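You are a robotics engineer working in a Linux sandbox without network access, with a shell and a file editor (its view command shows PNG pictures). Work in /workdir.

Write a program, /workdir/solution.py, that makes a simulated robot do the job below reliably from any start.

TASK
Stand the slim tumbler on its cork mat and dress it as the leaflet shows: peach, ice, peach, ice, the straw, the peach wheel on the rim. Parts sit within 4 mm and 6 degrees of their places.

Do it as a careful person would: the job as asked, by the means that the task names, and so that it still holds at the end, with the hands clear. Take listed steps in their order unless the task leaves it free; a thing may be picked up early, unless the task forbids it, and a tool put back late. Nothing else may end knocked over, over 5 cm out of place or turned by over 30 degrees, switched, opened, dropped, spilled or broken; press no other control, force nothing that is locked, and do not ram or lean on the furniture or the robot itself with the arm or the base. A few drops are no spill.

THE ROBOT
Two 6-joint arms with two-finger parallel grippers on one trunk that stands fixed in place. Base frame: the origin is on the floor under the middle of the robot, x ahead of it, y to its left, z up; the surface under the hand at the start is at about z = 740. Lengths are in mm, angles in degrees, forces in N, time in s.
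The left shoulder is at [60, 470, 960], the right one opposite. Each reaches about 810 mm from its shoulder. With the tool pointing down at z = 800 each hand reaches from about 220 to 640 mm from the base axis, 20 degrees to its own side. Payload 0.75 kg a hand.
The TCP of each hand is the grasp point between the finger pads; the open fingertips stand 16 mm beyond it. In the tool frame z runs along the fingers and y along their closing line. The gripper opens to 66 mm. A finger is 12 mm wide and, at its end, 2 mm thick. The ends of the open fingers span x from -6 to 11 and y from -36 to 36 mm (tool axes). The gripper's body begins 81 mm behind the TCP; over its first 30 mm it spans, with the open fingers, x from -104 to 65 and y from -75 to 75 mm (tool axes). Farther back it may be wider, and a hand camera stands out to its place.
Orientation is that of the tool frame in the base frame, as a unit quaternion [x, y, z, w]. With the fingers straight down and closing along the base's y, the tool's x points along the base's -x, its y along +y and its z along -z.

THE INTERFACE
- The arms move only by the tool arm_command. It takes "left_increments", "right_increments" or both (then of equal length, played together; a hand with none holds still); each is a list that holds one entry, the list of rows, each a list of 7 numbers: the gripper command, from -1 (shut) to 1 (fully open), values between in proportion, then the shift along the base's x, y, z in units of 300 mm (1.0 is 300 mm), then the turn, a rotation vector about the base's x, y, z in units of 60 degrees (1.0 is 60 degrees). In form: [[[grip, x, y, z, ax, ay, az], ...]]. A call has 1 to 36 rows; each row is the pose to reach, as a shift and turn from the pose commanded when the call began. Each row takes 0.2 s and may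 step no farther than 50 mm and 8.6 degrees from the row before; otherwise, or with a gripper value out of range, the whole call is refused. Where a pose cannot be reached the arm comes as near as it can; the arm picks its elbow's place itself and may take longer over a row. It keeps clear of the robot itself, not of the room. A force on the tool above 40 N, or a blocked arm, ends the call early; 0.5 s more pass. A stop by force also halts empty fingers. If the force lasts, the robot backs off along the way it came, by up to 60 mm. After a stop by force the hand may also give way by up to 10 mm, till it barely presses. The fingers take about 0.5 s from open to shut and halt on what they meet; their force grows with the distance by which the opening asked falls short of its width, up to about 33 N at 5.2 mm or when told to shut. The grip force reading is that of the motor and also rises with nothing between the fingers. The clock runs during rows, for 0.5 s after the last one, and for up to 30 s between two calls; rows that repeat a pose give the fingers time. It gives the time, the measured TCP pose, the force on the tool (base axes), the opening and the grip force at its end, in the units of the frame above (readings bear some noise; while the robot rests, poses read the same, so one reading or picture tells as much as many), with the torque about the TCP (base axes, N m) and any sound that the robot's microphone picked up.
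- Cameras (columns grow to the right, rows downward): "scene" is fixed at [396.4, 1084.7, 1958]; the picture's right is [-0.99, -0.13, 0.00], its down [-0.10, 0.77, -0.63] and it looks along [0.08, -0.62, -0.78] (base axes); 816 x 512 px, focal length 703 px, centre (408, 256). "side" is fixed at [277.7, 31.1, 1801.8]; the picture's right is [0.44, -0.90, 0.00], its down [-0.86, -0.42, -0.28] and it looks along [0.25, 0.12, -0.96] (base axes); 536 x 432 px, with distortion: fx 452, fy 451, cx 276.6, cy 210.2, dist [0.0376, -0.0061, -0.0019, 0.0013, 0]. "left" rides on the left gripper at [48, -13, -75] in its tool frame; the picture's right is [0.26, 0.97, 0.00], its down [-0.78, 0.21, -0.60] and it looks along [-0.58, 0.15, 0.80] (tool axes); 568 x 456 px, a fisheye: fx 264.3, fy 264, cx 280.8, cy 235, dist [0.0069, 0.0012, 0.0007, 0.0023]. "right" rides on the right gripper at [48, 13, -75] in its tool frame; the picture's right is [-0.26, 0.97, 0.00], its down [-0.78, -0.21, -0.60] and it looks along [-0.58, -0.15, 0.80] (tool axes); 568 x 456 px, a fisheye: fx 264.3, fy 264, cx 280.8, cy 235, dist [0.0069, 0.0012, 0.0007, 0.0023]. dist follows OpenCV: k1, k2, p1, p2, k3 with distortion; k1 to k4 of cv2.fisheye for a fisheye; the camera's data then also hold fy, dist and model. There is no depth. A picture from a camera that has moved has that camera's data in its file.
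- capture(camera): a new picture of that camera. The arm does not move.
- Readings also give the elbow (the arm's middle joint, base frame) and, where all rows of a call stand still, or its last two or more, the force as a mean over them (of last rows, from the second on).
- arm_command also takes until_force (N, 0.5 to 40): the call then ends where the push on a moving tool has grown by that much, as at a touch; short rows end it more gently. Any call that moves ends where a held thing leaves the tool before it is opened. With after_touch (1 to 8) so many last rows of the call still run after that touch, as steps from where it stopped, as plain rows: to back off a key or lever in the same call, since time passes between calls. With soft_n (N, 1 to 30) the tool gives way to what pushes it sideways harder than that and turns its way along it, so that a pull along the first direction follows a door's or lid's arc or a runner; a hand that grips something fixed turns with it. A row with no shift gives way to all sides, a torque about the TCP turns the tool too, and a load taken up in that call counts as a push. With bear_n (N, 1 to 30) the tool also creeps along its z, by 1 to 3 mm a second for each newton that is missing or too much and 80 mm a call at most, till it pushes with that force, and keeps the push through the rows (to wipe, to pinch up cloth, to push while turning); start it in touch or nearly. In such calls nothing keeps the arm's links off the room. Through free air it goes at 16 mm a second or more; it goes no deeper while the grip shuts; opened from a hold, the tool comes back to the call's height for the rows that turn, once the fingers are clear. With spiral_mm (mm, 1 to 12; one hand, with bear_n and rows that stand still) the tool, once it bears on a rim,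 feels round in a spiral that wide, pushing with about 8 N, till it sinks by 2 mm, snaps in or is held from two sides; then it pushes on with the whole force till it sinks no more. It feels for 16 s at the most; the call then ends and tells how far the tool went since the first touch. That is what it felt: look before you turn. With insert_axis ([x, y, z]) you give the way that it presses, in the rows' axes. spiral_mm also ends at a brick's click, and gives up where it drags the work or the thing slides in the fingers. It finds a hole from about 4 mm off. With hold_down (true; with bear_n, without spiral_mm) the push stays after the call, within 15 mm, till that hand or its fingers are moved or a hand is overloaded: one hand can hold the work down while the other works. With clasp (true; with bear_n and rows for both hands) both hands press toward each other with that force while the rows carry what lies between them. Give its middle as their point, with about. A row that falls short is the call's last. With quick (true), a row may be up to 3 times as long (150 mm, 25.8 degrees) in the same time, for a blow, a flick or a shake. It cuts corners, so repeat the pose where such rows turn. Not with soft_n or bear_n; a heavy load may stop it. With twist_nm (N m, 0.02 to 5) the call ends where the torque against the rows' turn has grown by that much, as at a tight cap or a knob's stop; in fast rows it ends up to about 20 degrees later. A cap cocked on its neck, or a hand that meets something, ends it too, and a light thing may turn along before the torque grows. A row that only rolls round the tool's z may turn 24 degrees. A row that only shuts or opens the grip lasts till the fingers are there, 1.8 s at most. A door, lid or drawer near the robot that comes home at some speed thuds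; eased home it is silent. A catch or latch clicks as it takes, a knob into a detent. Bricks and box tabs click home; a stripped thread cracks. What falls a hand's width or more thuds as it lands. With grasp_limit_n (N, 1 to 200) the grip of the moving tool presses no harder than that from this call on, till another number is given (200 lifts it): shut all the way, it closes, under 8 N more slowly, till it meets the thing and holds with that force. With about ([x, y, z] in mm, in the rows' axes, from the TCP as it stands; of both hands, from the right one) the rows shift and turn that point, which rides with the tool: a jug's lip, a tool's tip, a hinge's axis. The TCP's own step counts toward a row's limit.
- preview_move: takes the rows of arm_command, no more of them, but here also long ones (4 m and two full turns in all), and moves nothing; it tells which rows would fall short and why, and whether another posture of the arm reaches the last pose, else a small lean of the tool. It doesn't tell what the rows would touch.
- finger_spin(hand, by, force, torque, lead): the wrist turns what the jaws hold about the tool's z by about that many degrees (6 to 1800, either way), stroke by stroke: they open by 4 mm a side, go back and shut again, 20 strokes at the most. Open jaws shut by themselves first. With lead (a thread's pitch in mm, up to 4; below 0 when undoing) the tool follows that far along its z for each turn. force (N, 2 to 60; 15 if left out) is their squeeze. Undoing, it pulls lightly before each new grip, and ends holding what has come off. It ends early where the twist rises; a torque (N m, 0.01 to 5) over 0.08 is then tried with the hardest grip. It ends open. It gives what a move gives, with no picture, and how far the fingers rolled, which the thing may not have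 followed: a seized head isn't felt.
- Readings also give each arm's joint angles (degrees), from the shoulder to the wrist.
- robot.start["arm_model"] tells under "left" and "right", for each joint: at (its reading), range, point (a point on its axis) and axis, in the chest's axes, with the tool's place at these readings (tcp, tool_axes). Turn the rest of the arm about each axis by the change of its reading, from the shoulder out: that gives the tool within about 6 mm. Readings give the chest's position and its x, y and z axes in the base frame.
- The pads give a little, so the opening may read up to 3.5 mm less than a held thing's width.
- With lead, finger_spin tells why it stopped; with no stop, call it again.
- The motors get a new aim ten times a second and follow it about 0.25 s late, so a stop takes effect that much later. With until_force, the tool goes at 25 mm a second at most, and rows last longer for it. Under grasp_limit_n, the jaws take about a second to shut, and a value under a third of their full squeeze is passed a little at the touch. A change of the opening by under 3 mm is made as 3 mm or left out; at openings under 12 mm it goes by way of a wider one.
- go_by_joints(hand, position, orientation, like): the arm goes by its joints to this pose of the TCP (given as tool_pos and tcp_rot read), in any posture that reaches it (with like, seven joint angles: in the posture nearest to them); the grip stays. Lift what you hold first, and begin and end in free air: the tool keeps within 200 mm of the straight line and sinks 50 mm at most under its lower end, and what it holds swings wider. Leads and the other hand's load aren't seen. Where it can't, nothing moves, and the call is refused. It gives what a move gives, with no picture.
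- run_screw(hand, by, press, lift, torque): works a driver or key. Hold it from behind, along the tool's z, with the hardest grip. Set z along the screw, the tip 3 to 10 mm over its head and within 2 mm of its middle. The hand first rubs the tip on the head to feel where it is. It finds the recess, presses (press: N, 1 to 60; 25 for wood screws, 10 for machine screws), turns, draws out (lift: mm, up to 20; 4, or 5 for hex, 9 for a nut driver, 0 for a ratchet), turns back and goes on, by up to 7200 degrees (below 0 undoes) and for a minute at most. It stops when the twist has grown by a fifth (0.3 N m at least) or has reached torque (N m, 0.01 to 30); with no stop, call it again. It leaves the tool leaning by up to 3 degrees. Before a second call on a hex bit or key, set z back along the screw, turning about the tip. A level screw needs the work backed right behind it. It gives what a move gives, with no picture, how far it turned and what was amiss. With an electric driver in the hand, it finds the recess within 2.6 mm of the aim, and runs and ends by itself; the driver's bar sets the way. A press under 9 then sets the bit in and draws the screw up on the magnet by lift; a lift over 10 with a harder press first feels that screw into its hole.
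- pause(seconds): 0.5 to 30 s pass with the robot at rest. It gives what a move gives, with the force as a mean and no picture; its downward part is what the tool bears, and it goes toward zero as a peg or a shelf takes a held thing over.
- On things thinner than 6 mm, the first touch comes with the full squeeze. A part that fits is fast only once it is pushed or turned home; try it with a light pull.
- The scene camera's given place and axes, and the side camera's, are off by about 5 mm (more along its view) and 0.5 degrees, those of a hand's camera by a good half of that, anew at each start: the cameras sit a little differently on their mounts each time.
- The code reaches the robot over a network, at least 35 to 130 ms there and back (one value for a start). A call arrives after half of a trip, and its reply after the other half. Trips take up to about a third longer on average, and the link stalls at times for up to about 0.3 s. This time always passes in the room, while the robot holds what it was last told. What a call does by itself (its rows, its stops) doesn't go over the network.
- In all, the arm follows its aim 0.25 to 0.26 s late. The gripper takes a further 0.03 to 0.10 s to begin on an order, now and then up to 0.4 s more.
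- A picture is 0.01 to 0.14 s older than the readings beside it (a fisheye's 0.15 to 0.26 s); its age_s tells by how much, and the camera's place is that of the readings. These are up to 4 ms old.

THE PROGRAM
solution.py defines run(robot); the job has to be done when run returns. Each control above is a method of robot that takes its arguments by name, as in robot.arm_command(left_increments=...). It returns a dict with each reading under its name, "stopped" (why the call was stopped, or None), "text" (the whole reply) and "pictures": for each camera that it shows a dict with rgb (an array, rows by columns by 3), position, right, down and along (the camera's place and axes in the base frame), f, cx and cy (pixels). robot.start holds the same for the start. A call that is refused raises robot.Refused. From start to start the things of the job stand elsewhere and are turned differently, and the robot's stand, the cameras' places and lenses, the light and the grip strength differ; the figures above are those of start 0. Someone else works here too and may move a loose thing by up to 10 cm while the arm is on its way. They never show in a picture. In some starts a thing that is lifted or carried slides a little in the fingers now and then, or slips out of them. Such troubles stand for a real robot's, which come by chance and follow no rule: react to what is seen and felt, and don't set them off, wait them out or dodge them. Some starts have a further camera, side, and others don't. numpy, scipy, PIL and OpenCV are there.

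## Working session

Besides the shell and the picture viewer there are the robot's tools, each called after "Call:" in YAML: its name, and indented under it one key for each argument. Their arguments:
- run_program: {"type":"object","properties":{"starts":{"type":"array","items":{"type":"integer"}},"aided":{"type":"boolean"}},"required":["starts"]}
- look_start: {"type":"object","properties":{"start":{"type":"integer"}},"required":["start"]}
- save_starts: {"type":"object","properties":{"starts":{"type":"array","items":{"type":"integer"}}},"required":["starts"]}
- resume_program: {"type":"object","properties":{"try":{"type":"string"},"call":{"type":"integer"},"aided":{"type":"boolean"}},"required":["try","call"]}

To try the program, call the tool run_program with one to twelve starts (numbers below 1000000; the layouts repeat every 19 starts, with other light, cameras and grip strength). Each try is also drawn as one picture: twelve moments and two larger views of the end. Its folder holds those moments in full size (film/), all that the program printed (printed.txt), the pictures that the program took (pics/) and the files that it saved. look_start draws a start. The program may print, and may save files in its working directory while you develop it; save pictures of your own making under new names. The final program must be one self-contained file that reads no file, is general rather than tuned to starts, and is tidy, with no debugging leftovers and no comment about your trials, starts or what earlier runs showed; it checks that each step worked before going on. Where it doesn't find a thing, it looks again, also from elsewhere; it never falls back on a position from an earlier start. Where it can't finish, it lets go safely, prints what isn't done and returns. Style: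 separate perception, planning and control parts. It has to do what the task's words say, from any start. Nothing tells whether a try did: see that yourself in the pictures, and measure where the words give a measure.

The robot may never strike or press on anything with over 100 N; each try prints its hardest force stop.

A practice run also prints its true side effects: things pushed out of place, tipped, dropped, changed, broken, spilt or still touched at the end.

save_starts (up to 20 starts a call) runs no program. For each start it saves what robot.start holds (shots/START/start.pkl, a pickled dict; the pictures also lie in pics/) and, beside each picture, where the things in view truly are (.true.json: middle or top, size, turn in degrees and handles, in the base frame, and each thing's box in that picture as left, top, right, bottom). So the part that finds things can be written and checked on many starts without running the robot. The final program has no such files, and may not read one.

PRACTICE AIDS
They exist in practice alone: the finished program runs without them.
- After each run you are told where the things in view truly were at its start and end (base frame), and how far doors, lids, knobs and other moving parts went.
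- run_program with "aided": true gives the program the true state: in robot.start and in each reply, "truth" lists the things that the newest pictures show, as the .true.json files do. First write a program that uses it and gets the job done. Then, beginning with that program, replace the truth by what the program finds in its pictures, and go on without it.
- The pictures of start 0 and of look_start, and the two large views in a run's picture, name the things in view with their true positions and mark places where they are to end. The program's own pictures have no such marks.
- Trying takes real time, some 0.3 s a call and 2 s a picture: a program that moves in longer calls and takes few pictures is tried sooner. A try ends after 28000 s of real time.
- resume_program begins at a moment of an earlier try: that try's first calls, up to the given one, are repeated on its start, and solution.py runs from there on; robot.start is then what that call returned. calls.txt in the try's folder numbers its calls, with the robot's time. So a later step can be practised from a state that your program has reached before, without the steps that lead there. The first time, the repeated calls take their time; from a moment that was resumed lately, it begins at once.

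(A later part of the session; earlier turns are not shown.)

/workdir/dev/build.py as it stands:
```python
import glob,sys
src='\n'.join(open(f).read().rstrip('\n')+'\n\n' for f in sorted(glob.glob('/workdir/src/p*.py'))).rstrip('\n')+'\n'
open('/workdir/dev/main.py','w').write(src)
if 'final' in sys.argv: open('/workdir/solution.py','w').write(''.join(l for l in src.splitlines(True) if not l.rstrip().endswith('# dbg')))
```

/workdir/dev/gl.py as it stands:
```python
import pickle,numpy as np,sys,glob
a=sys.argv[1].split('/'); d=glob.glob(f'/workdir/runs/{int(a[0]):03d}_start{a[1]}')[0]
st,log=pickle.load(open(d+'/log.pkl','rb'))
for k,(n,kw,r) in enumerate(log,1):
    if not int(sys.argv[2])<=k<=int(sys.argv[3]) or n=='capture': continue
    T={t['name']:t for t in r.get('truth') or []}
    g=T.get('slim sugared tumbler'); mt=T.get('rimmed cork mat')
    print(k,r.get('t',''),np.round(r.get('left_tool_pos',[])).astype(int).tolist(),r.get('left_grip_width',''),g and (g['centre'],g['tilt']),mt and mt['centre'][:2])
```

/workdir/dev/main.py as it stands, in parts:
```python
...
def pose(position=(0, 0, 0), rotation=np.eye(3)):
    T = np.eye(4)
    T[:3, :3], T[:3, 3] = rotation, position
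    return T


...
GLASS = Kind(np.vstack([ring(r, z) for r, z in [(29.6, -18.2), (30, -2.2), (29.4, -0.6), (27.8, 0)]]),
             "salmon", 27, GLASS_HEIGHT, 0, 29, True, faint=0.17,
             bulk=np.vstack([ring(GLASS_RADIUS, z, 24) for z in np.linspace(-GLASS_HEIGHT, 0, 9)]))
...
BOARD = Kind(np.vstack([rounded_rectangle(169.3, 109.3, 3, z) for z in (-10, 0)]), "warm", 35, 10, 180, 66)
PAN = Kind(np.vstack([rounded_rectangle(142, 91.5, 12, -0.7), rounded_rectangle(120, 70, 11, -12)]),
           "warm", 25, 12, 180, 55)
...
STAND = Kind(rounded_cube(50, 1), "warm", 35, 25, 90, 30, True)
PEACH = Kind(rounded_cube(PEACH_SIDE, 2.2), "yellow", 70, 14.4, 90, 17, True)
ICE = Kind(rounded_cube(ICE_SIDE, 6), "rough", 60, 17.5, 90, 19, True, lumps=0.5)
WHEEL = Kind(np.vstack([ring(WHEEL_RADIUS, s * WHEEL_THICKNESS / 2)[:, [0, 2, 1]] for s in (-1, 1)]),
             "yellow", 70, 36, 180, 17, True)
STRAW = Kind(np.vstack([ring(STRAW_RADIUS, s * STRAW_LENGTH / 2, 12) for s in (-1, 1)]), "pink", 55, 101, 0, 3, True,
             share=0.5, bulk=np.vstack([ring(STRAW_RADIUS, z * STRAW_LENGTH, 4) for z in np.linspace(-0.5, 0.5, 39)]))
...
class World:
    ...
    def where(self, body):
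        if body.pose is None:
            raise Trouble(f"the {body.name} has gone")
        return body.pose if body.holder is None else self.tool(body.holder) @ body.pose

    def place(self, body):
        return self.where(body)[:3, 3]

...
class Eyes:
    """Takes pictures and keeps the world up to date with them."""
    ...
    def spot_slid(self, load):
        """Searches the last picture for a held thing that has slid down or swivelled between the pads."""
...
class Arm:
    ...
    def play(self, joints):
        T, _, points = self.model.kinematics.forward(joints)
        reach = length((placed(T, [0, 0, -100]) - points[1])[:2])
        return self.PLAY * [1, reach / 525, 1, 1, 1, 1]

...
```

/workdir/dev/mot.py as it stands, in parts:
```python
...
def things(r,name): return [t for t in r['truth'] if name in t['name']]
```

```bash
cd /workdir; cat src/p3_eyes.py src/p4_planning.py
```

```text
class Eyes:
    """Takes pictures and keeps the world up to date with them."""
    SURE = 0.42     # the least score of a find

    def __init__(self, robot, world):
        self.robot, self.world = robot, world
        self.picture, self.calibrated = None, set()
        self.last_inside, self.stripes = None, None

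    def capture(self, camera):
        data = self.robot.capture(camera=camera)["pictures"][camera]
        self.picture = self.world.develop(camera, data)
        if camera in SIDES and camera not in self.calibrated and self.world.calibrate_mount(self.picture):
            self.calibrated.add(camera)
        return self.picture

    def look(self, camera, picture=None):
        """Measures the known things in a new picture, the large ones first. Returns which of them it shows."""
        self.picture = picture or self.capture(camera)
        things = [thing for thing in self.world.known()
                  if thing.kind is not ICE or length(self.world.place(thing) - self.picture.eye) < 300]
        seen = defaultdict(lambda: None, self.world.observe(self.picture, things))
        straw = self.world.things["straw"]
        if straw.holder is not None and camera in SIDES and seen[straw] is not False:
            self.track_straw(straw)
        return seen

    def spot(self, thing, area=WORK_AREA, ground=TABLE):
        """Searches the last picture for a thing and, if it is there, takes it into the world."""
        world, picture, kind = self.world, self.picture, thing.kind
        hidden = world.hidden(picture, thing)
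        taken = [world.place(other) for other in world.known() if other.kind.channel == kind.channel]
        for score, T in candidates(picture, kind, ground + kind.height, area, hidden):
            if score > self.SURE and all(length(T[:2, 3] - place[:2]) > 20 for place in taken):
                ray = T[:3, 3] - picture.eye
                T = shifted(T, ray * (world.ground(T[:3, 3]) + kind.height - T[2, 3]) / ray[2])
                tilt = 1.5 if kind is ICE else 0.3
                world.put(thing, T, [25, 25, 0.5, tilt, tilt, 8 if kind.period else 0])
                if world.measure(picture, thing, search=False):
                    return True
                thing.pose = None
        return False

    def spot_at(self, thing, T, spreads):
        """Searches the last picture for a thing near a pose."""
        self.world.put(thing, T, spreads)
        if not self.world.measure(self.picture, thing):
            thing.pose = None
        return thing.pose is not None

    def spot_slid(self, load):
        """Searches the last picture for a held thing that has slid down or swivelled between the pads."""
        world, held = self.world, load.pose
        down = -UP @ world.tool(load.holder)[:3, :3]
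        for slide in (0, 12, 24, 36) if load.kind is GLASS else (0,):
            world.put(load, shifted(held, slide * down), np.zeros(6), load.holder)
            world.loosen(load.span, [5, 0.5, 8, 2, 8, 2], load.pose[:3, 3] - PAD)
            if world.measure(self.picture, load):
                print("slid?", load.name, slide, round(load.fit.support, 2), twist_between(held, load.pose))  # dbg
                return True
        print("slid?", load.name, False)  # dbg
        load.pose = held
        return False

    def spot_in_glass(self, piece, depth):
        """Finds the piece that is new in the last picture, which looks down into the glass.

        Returns its pose from the middle of the rim, or None.
        """
        picture, rim, kind = self.picture, self.world.place(self.world.things["glass"]), piece.kind
        marks = ring(GLASS_BORE, -120, 8)
        if kind is ICE:
            earlier, earlier_rim = self.last_inside
            picture.compare(earlier, rim + marks, earlier_rim + marks)
            kind = replace(kind, channel="change", level=35)
        hidden = picture.blind | 1 - picture.region(rim + ring(GLASS_BORE - 1, -18), 0)
        score, T = best_turn(picture, kind, rim - depth * UP, [4, 4, 1.5, 6, 6, 8], hidden)
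        print("in glass", piece.name, round(score, 2), T is not None and (T[:3, 3] - rim, round(wrapped(bearing(T[:3, 0]), 90))))  # dbg
        if score < (0.12 if piece.kind is ICE else 0.38):
            return None
        self.last_inside = picture, rim
        return shifted(T, -rim)

    def spot_straw_in_glass(self, straw):
        """Searches the last picture, which looks down into the glass, for the straw that stands in it."""
        rim, wall = self.world.place(self.world.things["glass"]), GLASS_BORE - STRAW_RADIUS
        stances = itertools.product((wall, wall - 3), wall - np.arange(0, 9, 2), range(-45, 46, 2))
        ends = [(ring(low, -GLASS_DEPTH, 180), np.roll(ring(high, 0, 180), twist, axis=0))
                for low, high, twist in stances]
        tips, tops = (rim + np.vstack(points) for points in zip(*ends))
        axes = unit(tops - tips)
        along = STRAW_LENGTH - np.arange(2, 5 * STRIPE_PITCH, 2.0)
        scores = abs(self.picture.stripes(tips, axes, along))
        likely = np.argsort(-scores)[:600]
        tips, axes = tips[likely], axes[likely]
        across = unit(np.cross(axes, self.picture.eye - tips))
        best = np.argmax(sum(abs(self.picture.stripes(tips + k * across, axes, along)) for k in (-2.5, 0, 2.5)))
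        T = pose(tips[best] + STRAW_LENGTH / 2 * axes[best], turn_onto(UP, axes[best]))
        print("straw in glass", round(scores.max(), 2), round(angle_between(axes[best], UP), 1), T[:3, 3] - rim)  # dbg
        if scores.max() < 0.08:
            return False
        self.world.put(straw, T, [1.2, 1.2, 0.3, 0, 0, 0])
        self.world.loosen(straw.span, [0, 0, 0, 1.5, 1.5, 0], T[:3, 3] - tips[best])
        self.world.measure(self.picture, straw, search=False)
        return True

    def shows_load(self, thing):
        """Whether the last picture has the held straw or wheel next to the pads."""
        picture, T = self.picture, self.world.where(thing)
        if thing.kind is STRAW:
            along = placed(inverse(thing.pose), PAD)[2] - 10 - np.arange(STRIPE_PITCH)
            print("load", thing.name, round(abs(picture.stripes(T[:3, 3], T[:3, 2], along)), 2))  # dbg
            return abs(picture.stripes(T[:3, 3], T[:3, 2], along)) > 0.08
        region = picture.region(placed(T, thing.kind.shape), 0) > picture.blind
        return region.any() and picture.shown(thing.kind)[region].mean() > 0.3

    def track_straw(self, straw):
        """Corrects the held straw by its stripes: its lean toward the camera, and its slide in the fingers."""
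        world, picture = self.world, self.picture
        tool, T = world.tool(straw.holder), world.where(straw)
        pads = placed(tool, PAD)
        gripped = placed(inverse(T), pads)[2]
        along = np.arange(STRAW_LENGTH / 2 - 10, 6 - STRAW_LENGTH / 2, -0.5)
        points = placed(T, along[:, None] * UP)
        sunk = world.inside("glass", points)
        clear = (nearest(picture.blind, picture.pixels(points)) == 0) & (abs(along - gripped) > 5) & ~sunk
        if sunk.any():
            off = (placed(T, STRAW_TIP) - world.place(world.things["glass"])) * [1, 1, 0]
            beyond_wall = max(length(off) - (GLASS_BORE - STRAW_RADIUS), 0)
            T = swung(T, pads, np.degrees(beyond_wall / (gripped + STRAW_LENGTH / 2)) * np.cross(UP, unit(off)))
        elif picture.camera == "left" and clear.sum() > 150:
            axis = unit(np.cross(picture.eye - pads, T[:3, 2]))
            T = max((swung(T, pads, angle * axis) for angle in np.arange(-6, 6, 0.1)),
                    key=lambda T: abs(picture.stripes(T[:3, 3], T[:3, 2], along[clear])))
        below = along[clear & (along < gripped)][:76]
        if picture.camera == straw.holder and len(below) > 30:
            stripes = picture.stripes(T[:3, 3], T[:3, 2], below)
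            self.stripes = self.stripes or stripes
            likely = 3.5 if sunk.any() else -3.5
            slid = np.angle(stripes / self.stripes) * STRIPE_PITCH / (2 * np.pi)
            T = T @ pose((likely + wrapped(slid - likely, STRIPE_PITCH)) * UP)
        straw.pose = inverse(tool) @ T
# ======================================================================================
# Planning
# ======================================================================================

FULL_WIDTH = 66.0


def hand_at(point, heading, lean, bank=0.0):
    """The pose with the pads at the point and the fingers leaning along the heading. Unbanked, they close level."""
    ahead, c, s = direction(heading), np.cos(np.radians(lean)), np.sin(np.radians(lean))
    x, z = -c * ahead - s * UP, s * ahead - c * UP
    R = turn(bank * ahead) @ np.array([x, np.cross(z, x), z]).T
    return pose(point - R @ PAD, R)


def holding(held, T, heading=None):
    """The hand's pose that brings its load to pose T. A round load is turned to give the hand this heading."""
    if heading is not None:
        T = T @ pose(rotation=turn((heading - heading_of(inverse(held))) * UP))
    return T @ inverse(held)


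def centred(held, kind):
    """A thing's pose in the tool frame once the pads have closed on it."""
    if kind is STRAW:
        held = pose(PAD, turn_onto(held[:3, 2], held[:3, 2] * [1, 0, 1])) @ shifted(held, -PAD)
    if kind.period:
        face = max(np.vstack([held[:3, :3].T, -held[:3, :3].T]), key=lambda normal: normal[1])
        held = pose(held[:3, 3], turn_onto(face, [0, 1, 0]) @ held[:3, :3])
    return shifted(held, [0, -held[1, 3], 0])


def heading_of(T):
    return bearing(T[:3, 1]) - 90


def straw_gap(obstacles, outward):
    """The side of the glass on which the straw has most room. Obstacles are (points, how far they give way)."""
    sides = np.arange(0, 360, 4.0)
    hulls = [(cv2.convexHull(points[:, :2].astype(np.float32)), give) for points, give in obstacles]
    rooms = np.array([[give - STRAW_RADIUS - cv2.pointPolygonTest(hull, spot[:2], True) for hull, give in hulls]
                      for spot in ring(GLASS_BORE - STRAW_RADIUS, 0, len(sides))])
    risks = sum(np.roll(np.exp(-rooms / 1.5).sum(1), k) for k in range(-2, 3))
    askew = abs(wrapped(sides - outward, 180))      # across the arm, the wheel's place opposite is hard to reach
    risks = risks * np.interp(askew, (55, 70, 80), (1, 2, 8)) + 0.25 * (askew > 45)
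    print("gap", sides[np.argmin(risks)], rooms[np.argmin(risks)])  # dbg
    return float(sides[np.argmin(risks)])


@lru_cache(maxsize=64)
def hand_boxes(width):
    """Boxes round the gripper in the tool frame, as pairs of corners."""
    boxes = [((-108, -25, -150), (-30, 25, -80)), ((-42, -75, -140), (42, 75, -80)),
             ((35, -28, -110), (66, 28, -62)), ((-38, -38, -240), (38, 38, -140))]
    cuts = np.array([[z, *xs, ys[1]] for z, xs, ys in FINGER_CUTS[::-1]])
    levels = (16.4, 12, 8, 3, -3, -9, -15, -22, -30, -40, -52, -82)
    for z1, z0 in zip(levels, levels[1:]):
        x0, x1, thick = (np.interp(z0, cuts[:, 0], column) for column in cuts.T[1:])
        boxes += [((x0, width / 2, z0), (x1, width / 2 + thick, z1)),
                  ((x0, -width / 2 - thick, z0), (x1, -width / 2, z1))]
    return np.array(boxes, float)


def box_points(boxes, spacing):
    return np.vstack([np.stack(np.meshgrid(*(np.linspace(a, b, 2 + int((b - a) / spacing)) for a, b in zip(*box))),
                               -1).reshape(-1, 3) for box in boxes])


def distance_to_boxes(points, boxes):
    outside = np.maximum(boxes[:, 0] - points[:, None], points[:, None] - boxes[:, 1])
    return float(np.sqrt((np.maximum(outside, 0) ** 2).sum(-1).min()))


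class Planner:
    """Picks poses and routes for one arm."""
    LONGEST_REACH = 594.0   # from shoulder to wrist

    def __init__(self, world, side):
        self.world, self.side = world, side
        self.model = world.arms[side]
        self.kinematics = self.model.kinematics

    def outward(self, point):
        return bearing(point - self.kinematics.shoulder)

    def wrist(self, T):
        """The wrist's place as seen from the shoulder."""
        return placed(T, [0, 0, -200]) - self.kinematics.shoulder

    def within_reach(self, T):
        """The pose, drawn in toward the shoulder as far as is needed."""
        wrist = self.wrist(T)
        excess = length(wrist[:2]) - np.sqrt((self.LONGEST_REACH - 3) ** 2 - wrist[2] ** 2)
        return shifted(T, -max(excess, 0) * direction(bearing(wrist)))

    def view(self, point, height, lean=15.0, swing=0.0):
        """A pose from which the hand's camera sees a point well."""
        heading = self.outward(point) + swing
        ahead = (height + 70) * np.tan(np.radians(lean + 8)) - 65
        return self.within_reach(hand_at(point + height * UP - ahead * direction(heading), heading, lean))

    def view_down(self, point):
        """A pose with the hand's camera at or over the point, from where it sees what is right below."""
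        mount = self.world.cameras[self.side].pose[:3, 3]
        spin = pose(rotation=turn(-90 * UP))
        options = [(lean / 5 + higher / 3, pose(point + higher * UP - T[:3, :3] @ mount, T[:3, :3]))
                   for lean, higher in itertools.product(range(15, 45, 5), (0, 15, 30))
                   for T in [hand_at(point, self.outward(point), lean) @ spin]]
        return self.choose(options, FULL_WIDTH, rise=0.0)

    def present(self):
        return self.kinematics.solve(self.world.tool(self.side), self.model.true_joints())

    def posture(self, T):
        """The joints for a pose, with the elbow up and the wrist bent the usual way."""
        joints = self.kinematics.solve(T, [-bearing(self.wrist(T)), 30, 70, 0, 60, 0])
        if joints[4] < 0:
            joints[3:] = joints[3] + 180, -joints[4], joints[5] + 180
        return wrapped(joints)

    def strain(self, T):
        """How awkward a pose is for the arm; infinite if it is out of reach."""
        reach = length(self.wrist(T))
        if reach > self.LONGEST_REACH:
            return np.inf
        joints, limits = self.posture(T), self.kinematics.limits
        miss = length(twist_between(self.kinematics.forward(joints)[0], T))
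        if miss > 0.5 or joints[4] < 12 or (joints < limits[:, 0] + 8).any() or (joints > limits[:, 1] - 8).any():
            return np.inf
        return max(reach - 555, 0) / 4 + max(30 - joints[4], 0) / 2 + max(abs(joints[5]) - 60, 0) / 30

    def clearance(self, T, width, ignore=()):
        """The least gap that the hand and its load leave to the things and the table."""
        boxes, to_tool = hand_boxes(width), inverse(T)
        gaps = [placed(T, box_points(boxes, 1e3))[:, 2].min() - TABLE]
        loads = [placed(T @ thing.pose, thing.kind.bulk) for thing in self.world.known() if thing.holder == self.side]
        for thing in self.world.known():
            if thing not in ignore and thing.holder != self.side:
                at, bulk = self.world.where(thing), thing.kind.bulk
                gaps.append(distance_to_boxes(placed(to_tool @ at, bulk), boxes))
                bounds = np.array([[bulk.min(0), bulk.max(0)]])
                gaps += [distance_to_boxes(placed(inverse(at), load), bounds) for load in loads]
        for other in self.world.arms.values():
            at = self.world.tool(other.side)
            if other is not self.model and length(at[:3, 3] - T[:3, 3]) < 350:
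                gaps.append(distance_to_boxes(placed(to_tool @ at, box_points(hand_boxes(other.width), 25)), boxes))
        return min(gaps)

    def cheapest(self, options, width, ignore=(), rise=60.0):
        """The full cost and the best of (cost, pose, ...) options that the hand can come down to from above."""
        best, best_cost = None, np.inf
        for option in sorted(options, key=lambda option: option[0]):
            cost, T = option[:2]
            if cost >= best_cost:
                break
            cost += max(self.strain(T), self.strain(shifted(T, rise * UP)))
            if cost < best_cost:
                gap = min(self.clearance(shifted(T, dz * UP), width, ignore) for dz in (0, rise / 2, rise))
                cost += np.inf if gap < 2 else 2 * max(12 - gap, 0)
                if cost < best_cost:
                    best, best_cost = option, cost
        return best_cost, best

    def choose(self, options, width, ignore=(), rise=60.0):
        """The best option, less its cost."""
        _, best = self.cheapest(options, width, ignore, rise)
        if best is None:
            raise Trouble("no pose is in reach and clear")
        return best[1:] if len(best) > 2 else best[1]

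    def line(self, joints, goal, step=26.0):
        """Joint steps that take the tool straight to the goal."""
        start = self.kinematics.forward(joints)[0]
        way = twist_between(start, goal)
        count = int(np.ceil(max(length(way[:3]) / step, length(way[3:]) / min(5.5, step / 2), 1)))
        path = []
        for k in range(1, count + 1):
            joints = self.kinematics.solve(nudged(start, way * k / count), joints)
            path.append(joints)
        return path

    def sweep(self, joints, goal, step=26.0):
        """Even joint steps to the goal."""
        way = self.posture(goal) - joints
        speeds = np.array([self.kinematics.forward(joints + f * way)[1] @ way for f in np.linspace(0, 1, 7)])
        count = int(np.ceil(max(np.linalg.norm(speeds[:, :3], axis=1).max() / step,
                                np.linalg.norm(speeds[:, 3:], axis=1).max() / 5.5, abs(way).max() / 9, 1)))
        return [joints + way * k / count for k in range(1, count + 1)]

    def route(self, goal, width, level=False, step=26.0, gap=14.0, ignore=()):
        """Up, across and down to the goal, as low as is clear. With level, a load stays upright."""
        joints, here = self.present(), self.world.tool(self.side)
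        ends = min(self.clearance(here, width, ignore), self.clearance(goal, width, ignore))
        for height in max(here[2, 3], goal[2, 3]) + np.arange(0, 260, 15):
            first, second = (self.within_reach(shifted(T, (height - T[2, 3]) * UP)) for T in (here, goal))
            up = self.line(joints, first, step) if height > here[2, 3] + 1 else []
            across = (self.line if level else self.sweep)(up[-1] if up else joints, second, step)
            wanted = gap if height > max(here[2, 3], goal[2, 3]) else min(gap, max(ends - 1, 8))
            if all(self.clearance(self.kinematics.forward(q)[0], width, ignore) >= wanted for q in across):
                return up + across + (self.line(across[-1], goal, step) if height > goal[2, 3] + 1 else [])
        raise Trouble("no clear route")
```

```bash
cd /workdir; cat src/p5_control.py; cat dev/inject.py; cat dev/replay.py; cat dev/stub.py; cat dev/x_fall.py
```

```text
# ======================================================================================
# Control
# ======================================================================================

class Arm:
    """Drives one arm. Its joints stick, so each command leads the way that a joint is going."""
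    PLAY = np.array([0.10, 0.84, 0.33, 0.0, 0.0, 0.0])      # the lead that a joint needs to move
    MOST_ROWS = 34

    def __init__(self, robot, world, side):
        self.robot, self.world, self.side = robot, world, side
        self.plan, self.model = Planner(world, side), world.arms[side]
        self.opening, self.held_width = FULL_WIDTH, 0.0
        self.forget_command()

    @property
    def tool(self):
        return self.world.tool(self.side)

    @property
    def width(self):
        return self.model.width

    def forget_command(self):
        self.command, self.lead = self.model.joints.copy(), np.zeros(6)

    def play(self, joints):
        T, _, points = self.model.kinematics.forward(joints)
        reach = length((placed(T, [0, 0, -100]) - points[1])[:2])
        return self.PLAY * [1, reach / 525, 1, 1, 1, 1]

    def send(self, commands, **options):
        """Plays joint commands as rows. Returns why the call was stopped, or None."""
        forward = self.model.kinematics.forward
        start = forward(self.command)[0]
        steps = [twist_between(start, forward(q)[0]) / ([300] * 3 + [60] * 3) for q in commands]
        rows = [[float(self.opening / 33 - 1), *map(float, step)] for step in steps]
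        try:
            reply = self.robot.arm_command(**{self.side + "_increments": [rows]}, **options)
        except self.robot.Refused as refusal:
            raise Trouble(f"a move was refused: {refusal}")
        self.world.read(reply)
        self.command = commands[-1]
        if reply["stopped"]:
            self.forget_command()
        return reply["stopped"]

    def follow(self, path, rest=2, **options):
        """Moves along a path of true joint angles, then rests for some rows."""
        joints, command, commands = self.plan.present(), self.command, []
        for following in path:
            step, play = following - joints, self.play(following)
            lead = np.clip(self.lead + step * play / 0.025, -play, play)
            command = command + step + lead - self.lead
            commands.append(command)
            joints, self.lead = following, lead
        commands += [command] * rest
        for first in range(0, len(commands), self.MOST_ROWS):
            stopped = self.send(commands[first:first + self.MOST_ROWS], **options)
            if stopped:
                raise Trouble(f"the {self.side} arm was stopped: {stopped}")

    def slide(self, goal, step=26.0, **options):
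        self.follow(self.plan.line(self.plan.present(), goal, step), **options)

    def rise(self, height, step=26.0):
        self.slide(self.plan.within_reach(shifted(self.tool, height * UP)), step)

    def travel(self, goal, **options):
        self.follow(self.plan.route(goal, self.width, **options))

    def settle(self, goal, across=0.6, down=1.2, angle=0.6, tries=7):
        """Corrects the pose till it is at the goal, asking a little less with each try."""
        for attempt in range(tries):
            error = twist_between(self.tool, goal) / (1 + 0.15 * attempt)
            if length(error[:2]) < across and abs(error[2]) < down and length(error[3:]) < angle:
                return
            self.slide(goal, 10.0, rest=1)

    def reach(self, goal, step=10.0):
        self.slide(goal, step)
        self.settle(goal)

    def wait(self, seconds):
        self.world.read(self.robot.pause(seconds=seconds))

    def open(self, width=FULL_WIDTH, **options):
        self.opening = min(width, FULL_WIDTH)
        self.send([self.command] * 2, **options)

    def bears(self, force):
        """Whether the fingers press harder than this. Readings are taken till their noise leaves no doubt."""
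        readings = [self.model.squeeze]
        while len(readings) < 8 and abs(np.mean(readings) - force) < 0.55 / np.sqrt(len(readings)):
            self.send([self.command])
            readings.append(self.model.squeeze)
        return np.mean(readings) > force

    def shut(self, force):
        """Shuts the fingers with this force at most."""
        self.opening = 0.0
        self.send([self.command] * 3, grasp_limit_n=force)
        for _ in range(6):
            before = self.width
            self.send([self.command] * 2)
            if abs(self.width - before) < 0.3:
                break

    def prime(self):
        """Readies the empty fingers for a pinch.

        Under 10 mm they move in steps of 2 mm. They land as far over an even width as twice the
        fraction of their opening, so they close on nothing till that is well short of the next one.
        """
        for _ in range(30):
            self.open(16, grasp_limit_n=200)
            print("prime", self.width)  # dbg
            if 0.45 < self.width % 1 < 0.75:
                break
            self.open(8)

    def pinch(self, width):
        """Closes on a thin, soft thing that shutting would crush, by asking for hardly less than its width."""
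        asked = width - 0.15
        for attempt in range(8):
            self.open(16)
            self.open(asked)
            print("pinch", round(asked, 2), self.width, self.model.squeeze)  # dbg
            if self.bears(max(0.9 - 0.1 * attempt, 0.5)) or self.width < 0.8 * width:
                break
            asked = np.clip(self.width + 0.2, 0.9 * width, asked)
"""inject.py RUN : wrong arm errors before the hands' pictures; does observe recover?"""
import sys; sys.path.insert(0,'/workdir/dev')
from replay import *
import time, importlib.util
np.set_printoptions(precision=1,suppress=True,linewidth=200)
m,S,log=play(sys.argv[1])
sp=importlib.util.spec_from_file_location('cur','/workdir/dev/main.py'); c=importlib.util.module_from_spec(sp); sys.modules['cur']=c; sp.loader.exec_module(c)
c.print=lambda *a,**k: None
KINDS='MAT GLASS BOARD PAN STAND PEACH ICE WHEEL STRAW'.split()
def conv(W):
    W=copy.deepcopy(W,{id(getattr(m,k)):getattr(c,k) for k in KINDS}); W.__class__=c.World
    for a in W.arms.values(): a.__class__=c.ArmModel
    return W
R=[s for s in S if s['pic'].camera=='right']; F=R[-1]['after']
rng=np.random.default_rng(1)
for s in R[1:3]:
    out=[]
    for trial in range(5):
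        W=conv(s['before']); a=W.arms['right']
        if trial: a.errors[:6]=F.arms['right'].errors[:6]+(np.array([-1.1,-.8,2.5,2.1,-2.8,-3])*(.7+.5*trial) if trial<3 else rng.normal(size=6)*[2,2,2,3,3,3])
        p=copy.copy(s['pic']); p.__class__=c.Picture; p.channels={}; p.pose=W.where(W.cameras['right'])
        things=[t for t in W.known() if t.kind is not c.ICE]; t0=time.time()
        seen=W.observe(p,things)
        ref=R[3]['after'] if len(R)>3 else F
        G=conv(s['before']); G.arms['right'].errors[:]=F.arms['right'].errors
        tgt=W.things['stand']; rel=c.inverse(W.tool('right'))@W.where(tgt); A=s['after']; rel0=c.inverse(A.tool('right'))@A.where(A.things['stand'])
        out.append(''.join(t.name[:2]+'-+'[v] for t,v in seen.items() if v is not None)+' %.1f'%np.linalg.norm(rel[:3,3]-rel0[:3,3])+' %.1fs'%(time.time()-t0))
    print(sys.argv[1],s['k'],' | '.join(out))
"""replay.py RUN [cur] : replays a run; import and use play(run) for snapshots"""
import sys; sys.path.insert(0,'/workdir/dev')
import importlib.util, pickle, copy, glob, numpy as np, traceback
class End(BaseException): pass
class Robot:
    class Refused(Exception): pass
    def __init__(s,start,log): s.start,s.log,s.k=start,log,0; s.truth=start.get('truth')
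    def __getattr__(s,name):
        def call(**kw):
            if s.k>=len(s.log): raise End
            n,k0,rep=s.log[s.k]
            while name=='capture' and n!='capture':
                if not isinstance(rep,tuple): s.world.read(rep); s.last=rep
                s.k+=1
                if s.k>=len(s.log): raise End
                n,k0,rep=s.log[s.k]
            if name!='capture' and n=='capture': return dict(s.last,stopped=None)
            if k0.get('camera')!=kw.get('camera'): print('DIVERGED at',s.k,n,name); raise End
            if name!='capture': s.last=rep
            s.k+=1
            if isinstance(rep,tuple): raise s.Refused(rep[1])
            if name=='capture': s.truth=rep.get('truth')
            return rep
        return call
def folder(run):
    a=str(run).split('/'); return glob.glob(f'/workdir/runs/{int(a[0]):03d}_'+(f'start{a[1]}' if len(a)>1 else '*'))[0]
def load(run,cur=False):
    d=folder(run)
    if cur: import main as m
    else:
        sp=importlib.util.spec_from_file_location('main',d+'/main_used.py'); m=importlib.util.module_from_spec(sp); sys.modules['main']=m; sp.loader.exec_module(m)
    return m,pickle.load(open(d+'/log.pkl','rb'))
def play(run,cur=False,quiet=True,hook=None):
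    """returns list of dict(k,pic,before,after,seen,truth) for each observe"""
    m,(st,log)=load(run,cur); r=Robot(st,log); S=[]
    m.print=(lambda *a,**k:None) if quiet else (lambda *a,**k:print(f'[{r.k}]',*a,**k))
    orig=m.World.observe
    def cp(w): return copy.deepcopy(w,{id(t.kind):t.kind for t in w.things.values()})
    def obs(w,pic,things,*a,**kw):
        b=cp(w); seen=orig(w,pic,things,*a,**kw); p=copy.copy(pic); p.channels={}
        S.append(dict(k=r.k,pic=p,before=b,after=cp(w),seen={t.name:v for t,v in seen.items()},truth=r.truth))
        return seen
    m.World.observe=obs; init=m.World.__init__
    def ini(w,*a): init(w,*a); r.world=w
    m.World.__init__=ini
    if hook: hook(m,r)
    try:
        import os,harness
        ns={}; src=open(folder(run)+'/solution.py').read(); ls=harness.load_state
        def ls2(*a): j=ls(*a); r.world=j.world; r.last=st; return j
        if 'def entry(' in src:
            exec(src,ns); harness.load_state=ls2; ns['print']=m.print
            try: ns['entry'](r)
            finally: harness.load_state=ls
        elif os.path.exists(folder(run)+'/resume.txt'):
            path,first,last=eval(open(folder(run)+'/resume.txt').read()); job=harness.load_state(m,r,path); r.world=job.world; r.last=st
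            steps=job.steps; job.steps=lambda:steps()[first:last]; job.run()
        else: m.run(r)
    except End: pass
    except Exception as e: print('EXC',repr(e)); quiet or traceback.print_exc()
    m.World.observe=orig; m.World.__init__=init; del m.print
    return m,S,log
import sys; sys.path.insert(0,'/workdir/dev')
import harness
def run(robot): harness.run(robot,harness.with_states)
"""stages a piece behind the mat, then runs the first steps of the job"""
import harness, numpy as np
def stage(name,far,aside,swing,last=5):
    def entry(r):
        import main as m
        job=m.Job(r); arm=job.left; job.complete(job.survey); job.find(job.mat); job.find(job.glass)
        piece=job.things[name]; job.find(piece)
        out=arm.plan.outward(job.seat()); p=job.seat()*[1,1,0]+far*m.direction(out)+aside*m.direction(out+90)
        grasps=job.grasps
        job.grasps=lambda *a:[o for o in grasps(*a) if 40<m.angle_between(-o[1][:3,2],m.UP)<46]
        job.take_piece(piece,False); del job.grasps; job.check_load(arm)
        goal=m.holding(piece.pose,m.pose(p+(m.TABLE+1-piece.kind.bulk[:,2].min())*m.UP),arm.plan.outward(p)+swing)
        arm.travel(m.shifted(goal,20*m.UP)); arm.reach(goal,6.); arm.open(); job.world.lose(piece); arm.rise(60)
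        piece.last_pose=m.pose(job.seat()+[0,75,50]); m.print('staged',p); job.park(arm)
        twin=job.things[name[:-1]+'2']; job.find(twin)
        steps=job.steps; job.steps=lambda:steps()[1:last]; job.run()
    return entry
```

```bash
cd /workdir; python dev/build.py; cat > dev/t60.py <<'EOF'
import sys; sys.path.insert(0,'/workdir/dev')
from replay import *
import time, importlib.util
np.set_printoptions(precision=1,suppress=True,linewidth=200)
m,S,log=play(sys.argv[1])
sp=importlib.util.spec_from_file_location('cur','/workdir/dev/main.py'); c=importlib.util.module_from_spec(sp); sys.modules['cur']=c; sp.loader.exec_module(c)
KINDS='MAT GLASS BOARD PAN STAND PEACH ICE WHEEL STRAW'.split()
def conv(W):
    W=copy.deepcopy(W,{id(getattr(m,k)):getattr(c,k) for k in KINDS}); W.__class__=c.World
    for a in W.arms.values(): a.__class__=c.ArmModel
    return W
for s in S:
    g=s['before'].things['glass']
    if g.holder is None: continue
    tr=[t for t in (s['truth'] or []) if 'tumbler' in str(t.get('name',''))]
    print(s['k'],s['pic'].camera,s['seen'].get('glass'),'held',s['after'].things['glass'].pose[:3,3] if s['after'].things['glass'].pose is not None else None,'place',s['after'].place(s['after'].things['glass']) if s['after'].things['glass'].pose is not None else None, tr and {k:v for k,v in tr[0].items() if k in('top','middle')})
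    if s['seen'].get('glass') is False:
        W=conv(s['after']); p=copy.copy(s['pic']); p.__class__=c.Picture; p.channels={}; p.pose=W.where(W.cameras['left'])
        e=c.Eyes(None,W); e.picture=p; t0=time.time()
        ok=e.spot_slid(W.things['glass']); print('  ->',ok,W.place(W.things['glass']),round(time.time()-t0,1))
EOF
python dev/t60.py 85/75 2>&1 | tail -40
```

```text
23 left True held [-22.9   0.4 -24.5] place [714.9 362.  917.9] {}
25 left False held [-22.9   0.4 -24.5] place [585.6 241.1 936.9] {}
slid? glass 12 0.99 [19.  -0.9 29.4 -3.4 -5.4  0.8]
  -> True [587.7 239.5 901.9] 0.1
32 left True held [-19.6  -0.2  -3.8] place [591.1 234.4 901.8] {}
34 left None held [-19.6  -0.2  -3.8] place [569.5 225.3 898. ] {}
55 left True held [-11.8   0.2 -28.1] place [593.  228.7 917.9] {}
57 left True held [-11.8   0.2 -28.2] place [522.4 199.3 930.3] {}
60 left True held [-11.3   0.2 -27.7] place [521.  198.4 917.8] {}
62 left True held [-11.3   0.2 -27.6] place [522.4 198.1 914.9] {}
```

```bash
cd /workdir; python dev/gl.py 85/75 15 40 2>&1 | tail -30
```

```text
15 25.1 [713, 358, 871] 65.9 ([715.0, 357.0, 820.0], 0) [580.0, 237.0]
16 26.1 [713, 360, 870] 65.9 ([715.0, 357.0, 820.0], 0) [580.0, 237.0]
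17 27.0 [712, 358, 869] 65.9 ([715.0, 357.0, 820.0], 0) [580.0, 237.0]
19 28.2 [710, 359, 869] 65.9 ([715.0, 357.0, 820.0], 0) [580.0, 237.0]
20 29.6 [710, 359, 869] 57.7 ([715.0, 357.0, 820.0], 0) [580.0, 237.0]
21 30.6 [710, 359, 869] 57.7 ([715.0, 357.0, 820.0], 0) [580.0, 237.0]
22 32.1 [709, 359, 887] 57.7 ([714.0, 357.0, 838.0], 1) [580.0, 237.0]
24 36.1 [581, 240, 906] 58.1 ([595.0, 238.0, 823.0], 6) [536.0, 205.0]
26 37.9 [584, 239, 905] 58.1 ([597.0, 238.0, 822.0], 5) [536.0, 205.0]
27 39.1 [584, 241, 897] 58.1 ([596.0, 237.0, 822.0], 5) [535.0, 204.0]
28 40.3 [580, 241, 891] 57.3 ([594.0, 236.0, 822.0], 6) [533.0, 203.0]
29 41.3 [579, 239, 890] 57.3 ([594.0, 235.0, 822.0], 6) [533.0, 203.0]
30 42.2 [579, 238, 890] 57.3 ([594.0, 234.0, 822.0], 6) [533.0, 203.0]
31 43.2 [578, 238, 890] 57.3 ([593.0, 234.0, 823.0], 6) [533.0, 203.0]
33 45.6 [554, 229, 888] 0.0 ([592.0, 225.0, 820.0], 0) [519.0, 196.0]
35 46.7 [553, 229, 888] 10.1 ([592.0, 224.0, 820.0], 1) [519.0, 196.0]
36 49.8 [492, 260, 1046] 10.1 ([591.0, 225.0, 820.0], 0) [519.0, 196.0]
38 51.0 [491, 260, 1045] 19.9 ([591.0, 225.0, 820.0], 0) [519.0, 196.0]
39 53.8 [594, 221, 980] 65.5 ([591.0, 225.0, 820.0], 0) [519.0, 196.0]
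```

```bash
cd /workdir; sed -n 1,330p src/p2_perception.py
```

```text
# ======================================================================================
# The things
# ======================================================================================

GLASS_RADIUS, GLASS_BORE, GLASS_HEIGHT, GLASS_DEPTH = 29.0, 26.0, 160.0, 146.0
RIM_RADIUS, MAT_RECESS = 27.3, 6.0
STRAW_RADIUS, STRAW_LENGTH = 3.0, 190.0
STRAW_TIP = -STRAW_LENGTH / 2 * UP
STRIPE_PITCH = 19.0
WHEEL_RADIUS, WHEEL_THICKNESS, WHEEL_SLIT = 25.0, 10.0, 21.0
PEACH_SIDE, ICE_SIDE = 27.5, 33.0


@dataclass(eq=False)
class Kind:
    """What a thing looks like: a convex shape that stands out in one colour channel."""
    shape: np.ndarray
    channel: str
    level: float            # the channel's usual step at the outline
    height: float = 0.0     # of its origin over what it stands on
    period: float = 0.0     # the turn about its z after which it looks the same; 0 if round
    radius: float = 0.0     # of the blob that it makes, seen from above
    tall: bool = False      # whether it may hide other things
    share: float = 1.0      # the part of the outline that shows in the channel
    lumps: float = 0.1      # how far the true outline strays from the shape
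    faint: float = 0.35     # the contrast under which the thing is taken to be missing
    bulk: np.ndarray = None     # points all over it, where the shape alone won't do

    def __post_init__(self):
        self.bulk = self.shape if self.bulk is None else self.bulk


MAT = Kind(np.vstack([ring(46.9, -11), ring(48.7, -1.5), ring(47.3, 0)]), "warm", 35, 11, 0, 48)
GLASS = Kind(np.vstack([ring(r, z) for r, z in [(29.6, -18.2), (30, -2.2), (29.4, -0.6), (27.8, 0)]]),
             "salmon", 27, GLASS_HEIGHT, 0, 29, True, faint=0.17,
             bulk=np.vstack([ring(GLASS_RADIUS, z, 24) for z in np.linspace(-GLASS_HEIGHT, 0, 9)]))
FOOT = Kind(np.vstack([ring(GLASS_RADIUS, z - GLASS_HEIGHT) for z in (0, 35)]), "cool", 35)  # the glass's, on the mat
BOARD = Kind(np.vstack([rounded_rectangle(169.3, 109.3, 3, z) for z in (-10, 0)]), "warm", 35, 10, 180, 66)
PAN = Kind(np.vstack([rounded_rectangle(142, 91.5, 12, -0.7), rounded_rectangle(120, 70, 11, -12)]),
           "warm", 25, 12, 180, 55)
PAN_FLOOR = rounded_rectangle(120, 70, 10, -10)
STAND = Kind(rounded_cube(50, 1), "warm", 35, 25, 90, 30, True)
PEACH = Kind(rounded_cube(PEACH_SIDE, 2.2), "yellow", 70, 14.4, 90, 17, True)
ICE = Kind(rounded_cube(ICE_SIDE, 6), "rough", 60, 17.5, 90, 19, True, lumps=0.5)
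WHEEL = Kind(np.vstack([ring(WHEEL_RADIUS, s * WHEEL_THICKNESS / 2)[:, [0, 2, 1]] for s in (-1, 1)]),
             "yellow", 70, 36, 180, 17, True)
STRAW = Kind(np.vstack([ring(STRAW_RADIUS, s * STRAW_LENGTH / 2, 12) for s in (-1, 1)]), "pink", 55, 101, 0, 3, True,
             share=0.5, bulk=np.vstack([ring(STRAW_RADIUS, z * STRAW_LENGTH, 4) for z in np.linspace(-0.5, 0.5, 39)]))
STRAW_END = replace(STRAW, shape=np.vstack([ring(STRAW_RADIUS, STRAW_LENGTH / 2 - z, 12) for z in (0, 65)]))

PAD = np.array([3.0, 0.0, 12.0])    # where the fingers touch what they hold, in the tool frame
# Cuts through a finger in the tool frame: z, then the spans of x and of y beyond half the opening.
FINGER_CUTS = [(16.35, (-1.94, 7.95), (0.0, 1.7)), (-14, (-12.7, 14.05), (2.9, 14.9)),
               (-36, (-21, 22), (4.5, 27)), (-62, (-30, 31), (3, 44)), (-82, (-30, 31), (3, 44))]


def finger_part(width, sign, part):
    return np.array([[x, sign * (width / 2 + y), z]
                     for z, xs, ys in FINGER_CUTS[part:part + 2] for x in xs for y in ys])


# ======================================================================================
# Perception: pictures
# ======================================================================================

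class Picture:
    """One picture with its lens, its colours balanced on the blue table."""
    TABLE_COLOUR = np.array([125.0, 143.0, 163.0], np.float32)
    FISHEYE_FIELD = 63.0

    def __init__(self, camera, data):
        self.camera, self.data = camera, data
        self.fisheye = data.get("model") == "fisheye"
        self.pose = pose(data["position"], from_axes([data["right"], data["down"], data["along"]]))
        self.rgb = cv2.GaussianBlur(np.asarray(data["rgb"], np.float32), (0, 0), 0.6)
        self.blind = np.zeros(self.rgb.shape[:2], np.uint8)
        if self.fisheye:
            self.blind[:] = 1
            centre = (round(data["cx"]), round(data["cy"]))
            cv2.circle(self.blind, centre, int(data["f"] * np.radians(self.FISHEYE_FIELD)), 0, -1)
        self.blind[:2], self.blind[-2:], self.blind[:, :2], self.blind[:, -2:] = 1, 1, 1, 1
        white = (np.min(data["rgb"], axis=2) > 250).astype(np.uint8)
        self.glare = cv2.dilate(cv2.erode(white, np.ones((5, 5))), np.ones((9, 9)))
        self.channels = {}

    @property
    def eye(self):
        return self.pose[:3, 3]

    def pixels(self, points):
        x, y, z = np.moveaxis((points - self.eye) @ self.pose[:3, :3], -1, 0)
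        k = self.data.get("dist", [0.0] * 5)
        if self.fisheye:
            r = np.hypot(x, y) + 1e-9
            t = np.minimum(np.arctan2(r, z), 1.8)
            scale = t * np.polyval([k[3], k[2], k[1], k[0], 1], t * t) / r
            a, b = x * scale, y * scale
        else:
            a, b = x / np.maximum(z, 1), y / np.maximum(z, 1)
            r2 = np.minimum(a * a + b * b, 2.0)
            scale = np.polyval([k[4], k[1], k[0], 1], r2)
            a, b = (a * scale + 2 * k[2] * a * b + k[3] * (r2 + 2 * a * a),
                    b * scale + 2 * k[3] * a * b + k[2] * (r2 + 2 * b * b))
        f = self.data["f"]
        return np.stack([f * a + self.data["cx"], self.data.get("fy", f) * b + self.data["cy"]], -1)

    def scale_at(self, point):
        """Pixels per mm at this point."""
        return self.data["f"] / length(point - self.eye)

    def balance(self, gain):
        """Scales the colours to give the table its own. The given gain serves if too little of it shows."""
        grid = np.stack(np.meshgrid(np.arange(380, 760, 8), np.arange(-220, 660, 8), [TABLE]), -1).reshape(-1, 3)
        uv = self.pixels(grid)
        colours = nearest(self.rgb, uv)[nearest(self.blind, uv) == 0]
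        colours = colours[colours[:, 2] > max(60, 0.6 * np.median(colours[:, 2]))] if len(colours) else colours
        if len(colours) > 150:
            blueness = colours[:, 2] / (colours[:, 0] + 1)
            gain = self.TABLE_COLOUR / np.median(colours[blueness >= np.quantile(blueness, 0.35)], axis=0)
        self.rgb = self.rgb * gain
        return gain

    def channel(self, name):
        if name not in self.channels:
            r, g, b = np.moveaxis(self.rgb, -1, 0)
            self.channels[name] = {
                "warm": lambda: r - b * self.TABLE_COLOUR[0] / self.TABLE_COLOUR[2],
                "cool": lambda: np.clip(55 - self.channel("warm"), 0, 55),
                "salmon": lambda: np.maximum(r - 1.55 * g + 0.59 * b, 0),
                "pink": lambda: np.maximum(r - 2 * g + b, 0),
                "yellow": lambda: np.maximum((r + g) / 2 - b, 0),
                "dark": lambda: np.maximum(160 - self.rgb.max(2), 0),
                "rough": lambda: self.roughness((r + g + b) / 3),
            }[name]()
        return self.channels[name]

    def roughness(self, grey):
        """Patches of texture that stand out from the grain. Clear ice shows in no other way."""
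        slope = np.hypot(cv2.Sobel(grey, -1, 1, 0), cv2.Sobel(grey, -1, 0, 1)) / 8
        grain = np.quantile(slope[self.blind == 0], 0.3)
        rough = np.clip(35 * (slope - 3 * grain - 0.5), 0, 90).astype(np.float32)
        return cv2.morphologyEx(rough, cv2.MORPH_CLOSE, cv2.getStructuringElement(cv2.MORPH_ELLIPSE, (9, 9)))

    def compare(self, earlier, points, earlier_points):
        """Adds the channel "change": what differs from an earlier picture, laid over this one at the points."""
        warp = cv2.estimateAffine2D(earlier.pixels(earlier_points), self.pixels(points), method=cv2.LMEDS)[0]
        change = cv2.GaussianBlur(self.rgb - cv2.warpAffine(earlier.rgb, warp, self.rgb.shape[1::-1]), (0, 0), 1.3)
        change = np.minimum(np.linalg.norm(change, axis=2), 60)
        self.channels["change"] = cv2.morphologyEx(change, cv2.MORPH_CLOSE, np.ones((4, 4)))

    def redness(self, origins, axes, along):
        """How red straws with these origins and axes would be, at these distances along them."""
        origins, axes = np.broadcast_arrays(origins, axes)
        facing = unit(np.cross(axes, np.cross(self.eye - origins, axes)))
        uv = self.pixels((origins + STRAW_RADIUS * facing)[..., None, :] + along[:, None] * axes[..., None, :])
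        pink, red = (map_coordinates(image, [uv[..., 1], uv[..., 0]], order=1)
                     for image in (self.channel("pink"), self.rgb[..., 0]))
        return 1.3 * pink / (red + 60)

    def stripes(self, origins, axes, along):
        """The stripes on such straws as complex numbers: their strength and phase."""
        phase = 2 * np.pi * along / STRIPE_PITCH
        waves = np.linalg.pinv(np.c_[np.cos(phase), np.sin(phase), np.ones(len(phase))])
        return self.redness(origins, axes, along) @ (waves[0] + 1j * waves[1])

    def straw_end(self, end, axis, hidden):
        """How far beyond this point a straw ends along its axis, or None if that does not show.

        It ends between its last red and the place where the next red is due.
        """
        along = np.arange(-45, 32, 0.5)
        across = unit(np.cross(axis, self.eye - end))
        reds = along[self.redness(end + np.outer(np.linspace(-2.6, 2.6, 5), across), axis, along).max(0) > 0.2]
        gaps = np.diff(np.r_[reds, along[-1]]) > 12
        if not gaps.any():
            return None
        last = reds[np.argmax(gaps)]
        due = reds[reds > last - STRIPE_PITCH][0] + STRIPE_PITCH
        near = end + np.outer(last + np.arange(-8, 9), axis)
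        if last < along[0] + STRIPE_PITCH or nearest(hidden, self.pixels(near)).any():
            return None
        return (last + due) / 2

    def shown(self, kind):
        """How much each pixel looks like a thing of this kind, from 0 to 1."""
        return np.clip(self.channel(kind.channel) / (1.5 * kind.level), 0, 1)

    def cover(self, mask, points, margin):
        """Marks in the mask what the convex hull of the points hides."""
        outline = Outline(self, points, 6)
        if len(outline.uv) > 2:
            polygon = [np.round(outline.uv).astype(np.int32)]
            cv2.fillPoly(mask, polygon, 1)
            cv2.polylines(mask, polygon, True, 1, 2 * margin + 1)

    def region(self, points, margin):
        mask = np.zeros_like(self.blind)
        self.cover(mask, points, margin)
        return mask


def nearest(image, uv):
    columns = np.clip(np.round(uv[..., 0]).astype(int), 0, image.shape[1] - 1)
    rows = np.clip(np.round(uv[..., 1]).astype(int), 0, image.shape[0] - 1)
    return image[rows, columns]


class Outline:
    """Evenly spaced points on the outline of a convex shape, as a picture would show it."""

    def __init__(self, picture, corners, spacing=3.0):
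        self.picture = picture
        rays = unit(corners - picture.eye)
        middle = unit(rays.min(0) + rays.max(0))
        if (rays @ middle).min() < 0.05 or (rays @ picture.pose[:3, 2]).max() < 0.2:
            self.points, self.uv, self.normals = np.zeros((0, 3)), np.zeros((0, 2)), np.zeros((0, 2))
            return
        flat = rays @ turn_onto(UP, middle)
        first = cv2.convexHull((1000 * flat[:, :2] / flat[:, 2:]).astype(np.float32), returnPoints=False).ravel()
        second = np.roll(first, -1)
        spans = np.linalg.norm(rays[first] - rays[second], axis=1) * picture.data["f"]
        ends = np.r_[0, np.cumsum(spans)]
        count = int(np.clip(ends[-1] / spacing, 24, 240))
        along = (np.arange(count) + 0.5) * ends[-1] / count
        k = np.searchsorted(ends, along) - 1
        a, b = corners[first[k]], corners[second[k]]
        self.points = a + (b - a) * ((along - ends[k]) / spans[k])[:, None]
        self.uv = picture.pixels(self.points)
        tangents = unit(picture.pixels(self.points + 0.05 * unit(b - a)) - self.uv)
        self.normals = tangents[:, ::-1] * [1, -1] * np.sign(picture.pose[:3, 2] @ middle + 1.0)

    def motion(self, origin):
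        """How the points move in the picture with a twist of the shape about the origin."""
        slopes = np.stack([self.picture.pixels(self.points + 0.05 * e) - self.uv for e in np.eye(3)], -1) / 0.05
        return np.concatenate([slopes, np.radians(np.cross((self.points - origin)[:, None], slopes))], -1)

    def in_sight(self, hidden):
        return nearest(hidden, self.uv) == 0

    def contrast(self, shown, hidden, shifts, reach):
        """For each set of shifts of the points, the mean step from outside to inside."""
        uv = self.uv + shifts
        seen = nearest(hidden, uv) == 0
        steps = nearest(shown, uv - reach * self.normals) - nearest(shown, uv + reach * self.normals)
        return (steps * seen).sum(-1) / np.maximum(seen.sum(-1), 0.6 * len(self.uv))

    def edges(self, channel, reach):
        """For each point, how far outward the picture's best edge lies, and its step."""
        offsets = np.arange(-reach - 2, reach + 2.01, 0.5)
        uv = self.uv[:, None] + offsets[:, None] * self.normals[:, None]
        profile = map_coordinates(channel, [uv[..., 1], uv[..., 0]], order=1, mode="nearest")
        steps, offsets = profile[:, :-6] - profile[:, 6:], offsets[3:-3]
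        best = np.clip(np.argmax(steps * np.exp(-0.5 * (offsets / reach) ** 2), 1), 1, len(offsets) - 2)
        before, peak, after = (steps[np.arange(len(best)), best + k] for k in (-1, 0, 1))
        fine = np.clip(0.5 * (before - after) / np.minimum(before - 2 * peak + after, -1e-6), -1, 1)
        return offsets[best] + 0.5 * fine, peak


@dataclass
class Match:
    """A shape fitted to a picture. Its unknowns are scaled to a prior spread of one."""
    values: np.ndarray
    covariance: np.ndarray
    visible: float = 0.0    # the part of the outline that is in sight
    support: float = 0.0    # the part of that which lies on an edge
    contrast: float = 0.0


def coarse_match(picture, kind, T, root, hidden):
    """Tries the poses within the prior, given by its root, on a grid."""
    corners = placed(T, kind.shape)
    outline = Outline(picture, corners, 7)
    seen = outline.in_sight(hidden)
    if not len(seen):
        return np.zeros(6)
    motion = outline.motion(T[:3, 3]) @ root
    used = motion[seen] if seen.mean() > 0.3 else motion
    _, spreads, axes = np.linalg.svd(used.reshape(-1, 6) / np.sqrt(len(used)), full_matrices=False)
    step = max(1.5, np.cbrt(np.prod(np.maximum(7 * spreads[:3], 2)) / 12000))
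    ticks = [np.arange(-n, n + 1) * step / max(s, 1e-6) for s in spreads[:3] for n in [int(3.5 * s / step)]]
    grid = np.stack(np.meshgrid(*ticks), -1).reshape(-1, 3)
    grid = grid[(grid ** 2).sum(1) < 3.6 ** 2] @ axes[:3]
    scores = outline.contrast(picture.shown(kind), hidden, np.einsum("pij,gj->gpi", motion, grid), max(2.0, step))
    return grid[np.argmax(scores - 0.006 * (grid ** 2).sum(1))]


def match(picture, kind, T, root, hidden, search=True):
    """Fits the outline of a shape near pose T to the edges in a picture."""
    values = coarse_match(picture, kind, T, root, hidden) if search else np.zeros(6)
    channel = picture.shown(kind) * 1.5 * kind.level if kind is MAT else picture.channel(kind.channel)
    scale = picture.scale_at(T[:3, 3])
    growth, drift, noise = 0.4 + 0.15 * scale, 0.15 + 0.1 * scale, 0.7 + kind.lumps * scale
    for reach in (6, 4, 3, 2.5, 2.5):
        moved = nudged(T, root @ values)
        outline = Outline(picture, placed(moved, kind.shape))
        seen = outline.in_sight(hidden)
        if seen.sum() < 8:
            return Match(values, np.eye(6))
        offsets, steps = outline.edges(channel, reach)
        good = seen & (steps > 0.3 * kind.level)
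        if kind.share < 1:      # stripes don't show where the ends are
            heights = placed(inverse(moved), outline.points)[:, 2]
            good &= (heights > kind.shape[:, 2].min() + 0.01) & (heights < kind.shape[:, 2].max() - 0.01)
        rows = np.einsum("pi,pij->pj", outline.normals, outline.motion(moved[:3, 3])) @ root
        A = np.c_[rows, np.full(len(rows), growth), drift * outline.normals][good]
        wanted = (offsets + rows @ values)[good]
        unknowns = np.r_[values, 0, 0, 0]
        for softness in (reach, reach / 2, 1.0):
            weights = 1 / (1 + ((wanted - A @ unknowns) / (softness * noise)) ** 2) / noise ** 2
            covariance = np.linalg.inv((A.T * weights) @ A + np.eye(9))
            unknowns = covariance @ (A.T * weights) @ wanted
        values = unknowns[:6]
    support = (abs(wanted - A @ unknowns) < 1.5 * noise).sum() / seen.sum() / kind.share
    contrast = outline.contrast(picture.shown(kind), hidden, 0.0, 2.0) / kind.share
    return Match(values, covariance[:6, :6], seen.mean(), support, float(contrast))


# ======================================================================================
# Perception: the estimate of the world
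# ======================================================================================

class Body:
    """A camera or a thing. Its pose is in the base frame, or in the tool frame of its holder."""

    def __init__(self, name, kind, span):
        self.name, self.kind, self.span = name, kind, span
        self.pose, self.holder, self.fit = None, None, None
        self.last_pose = None       # where it was when it went missing
```

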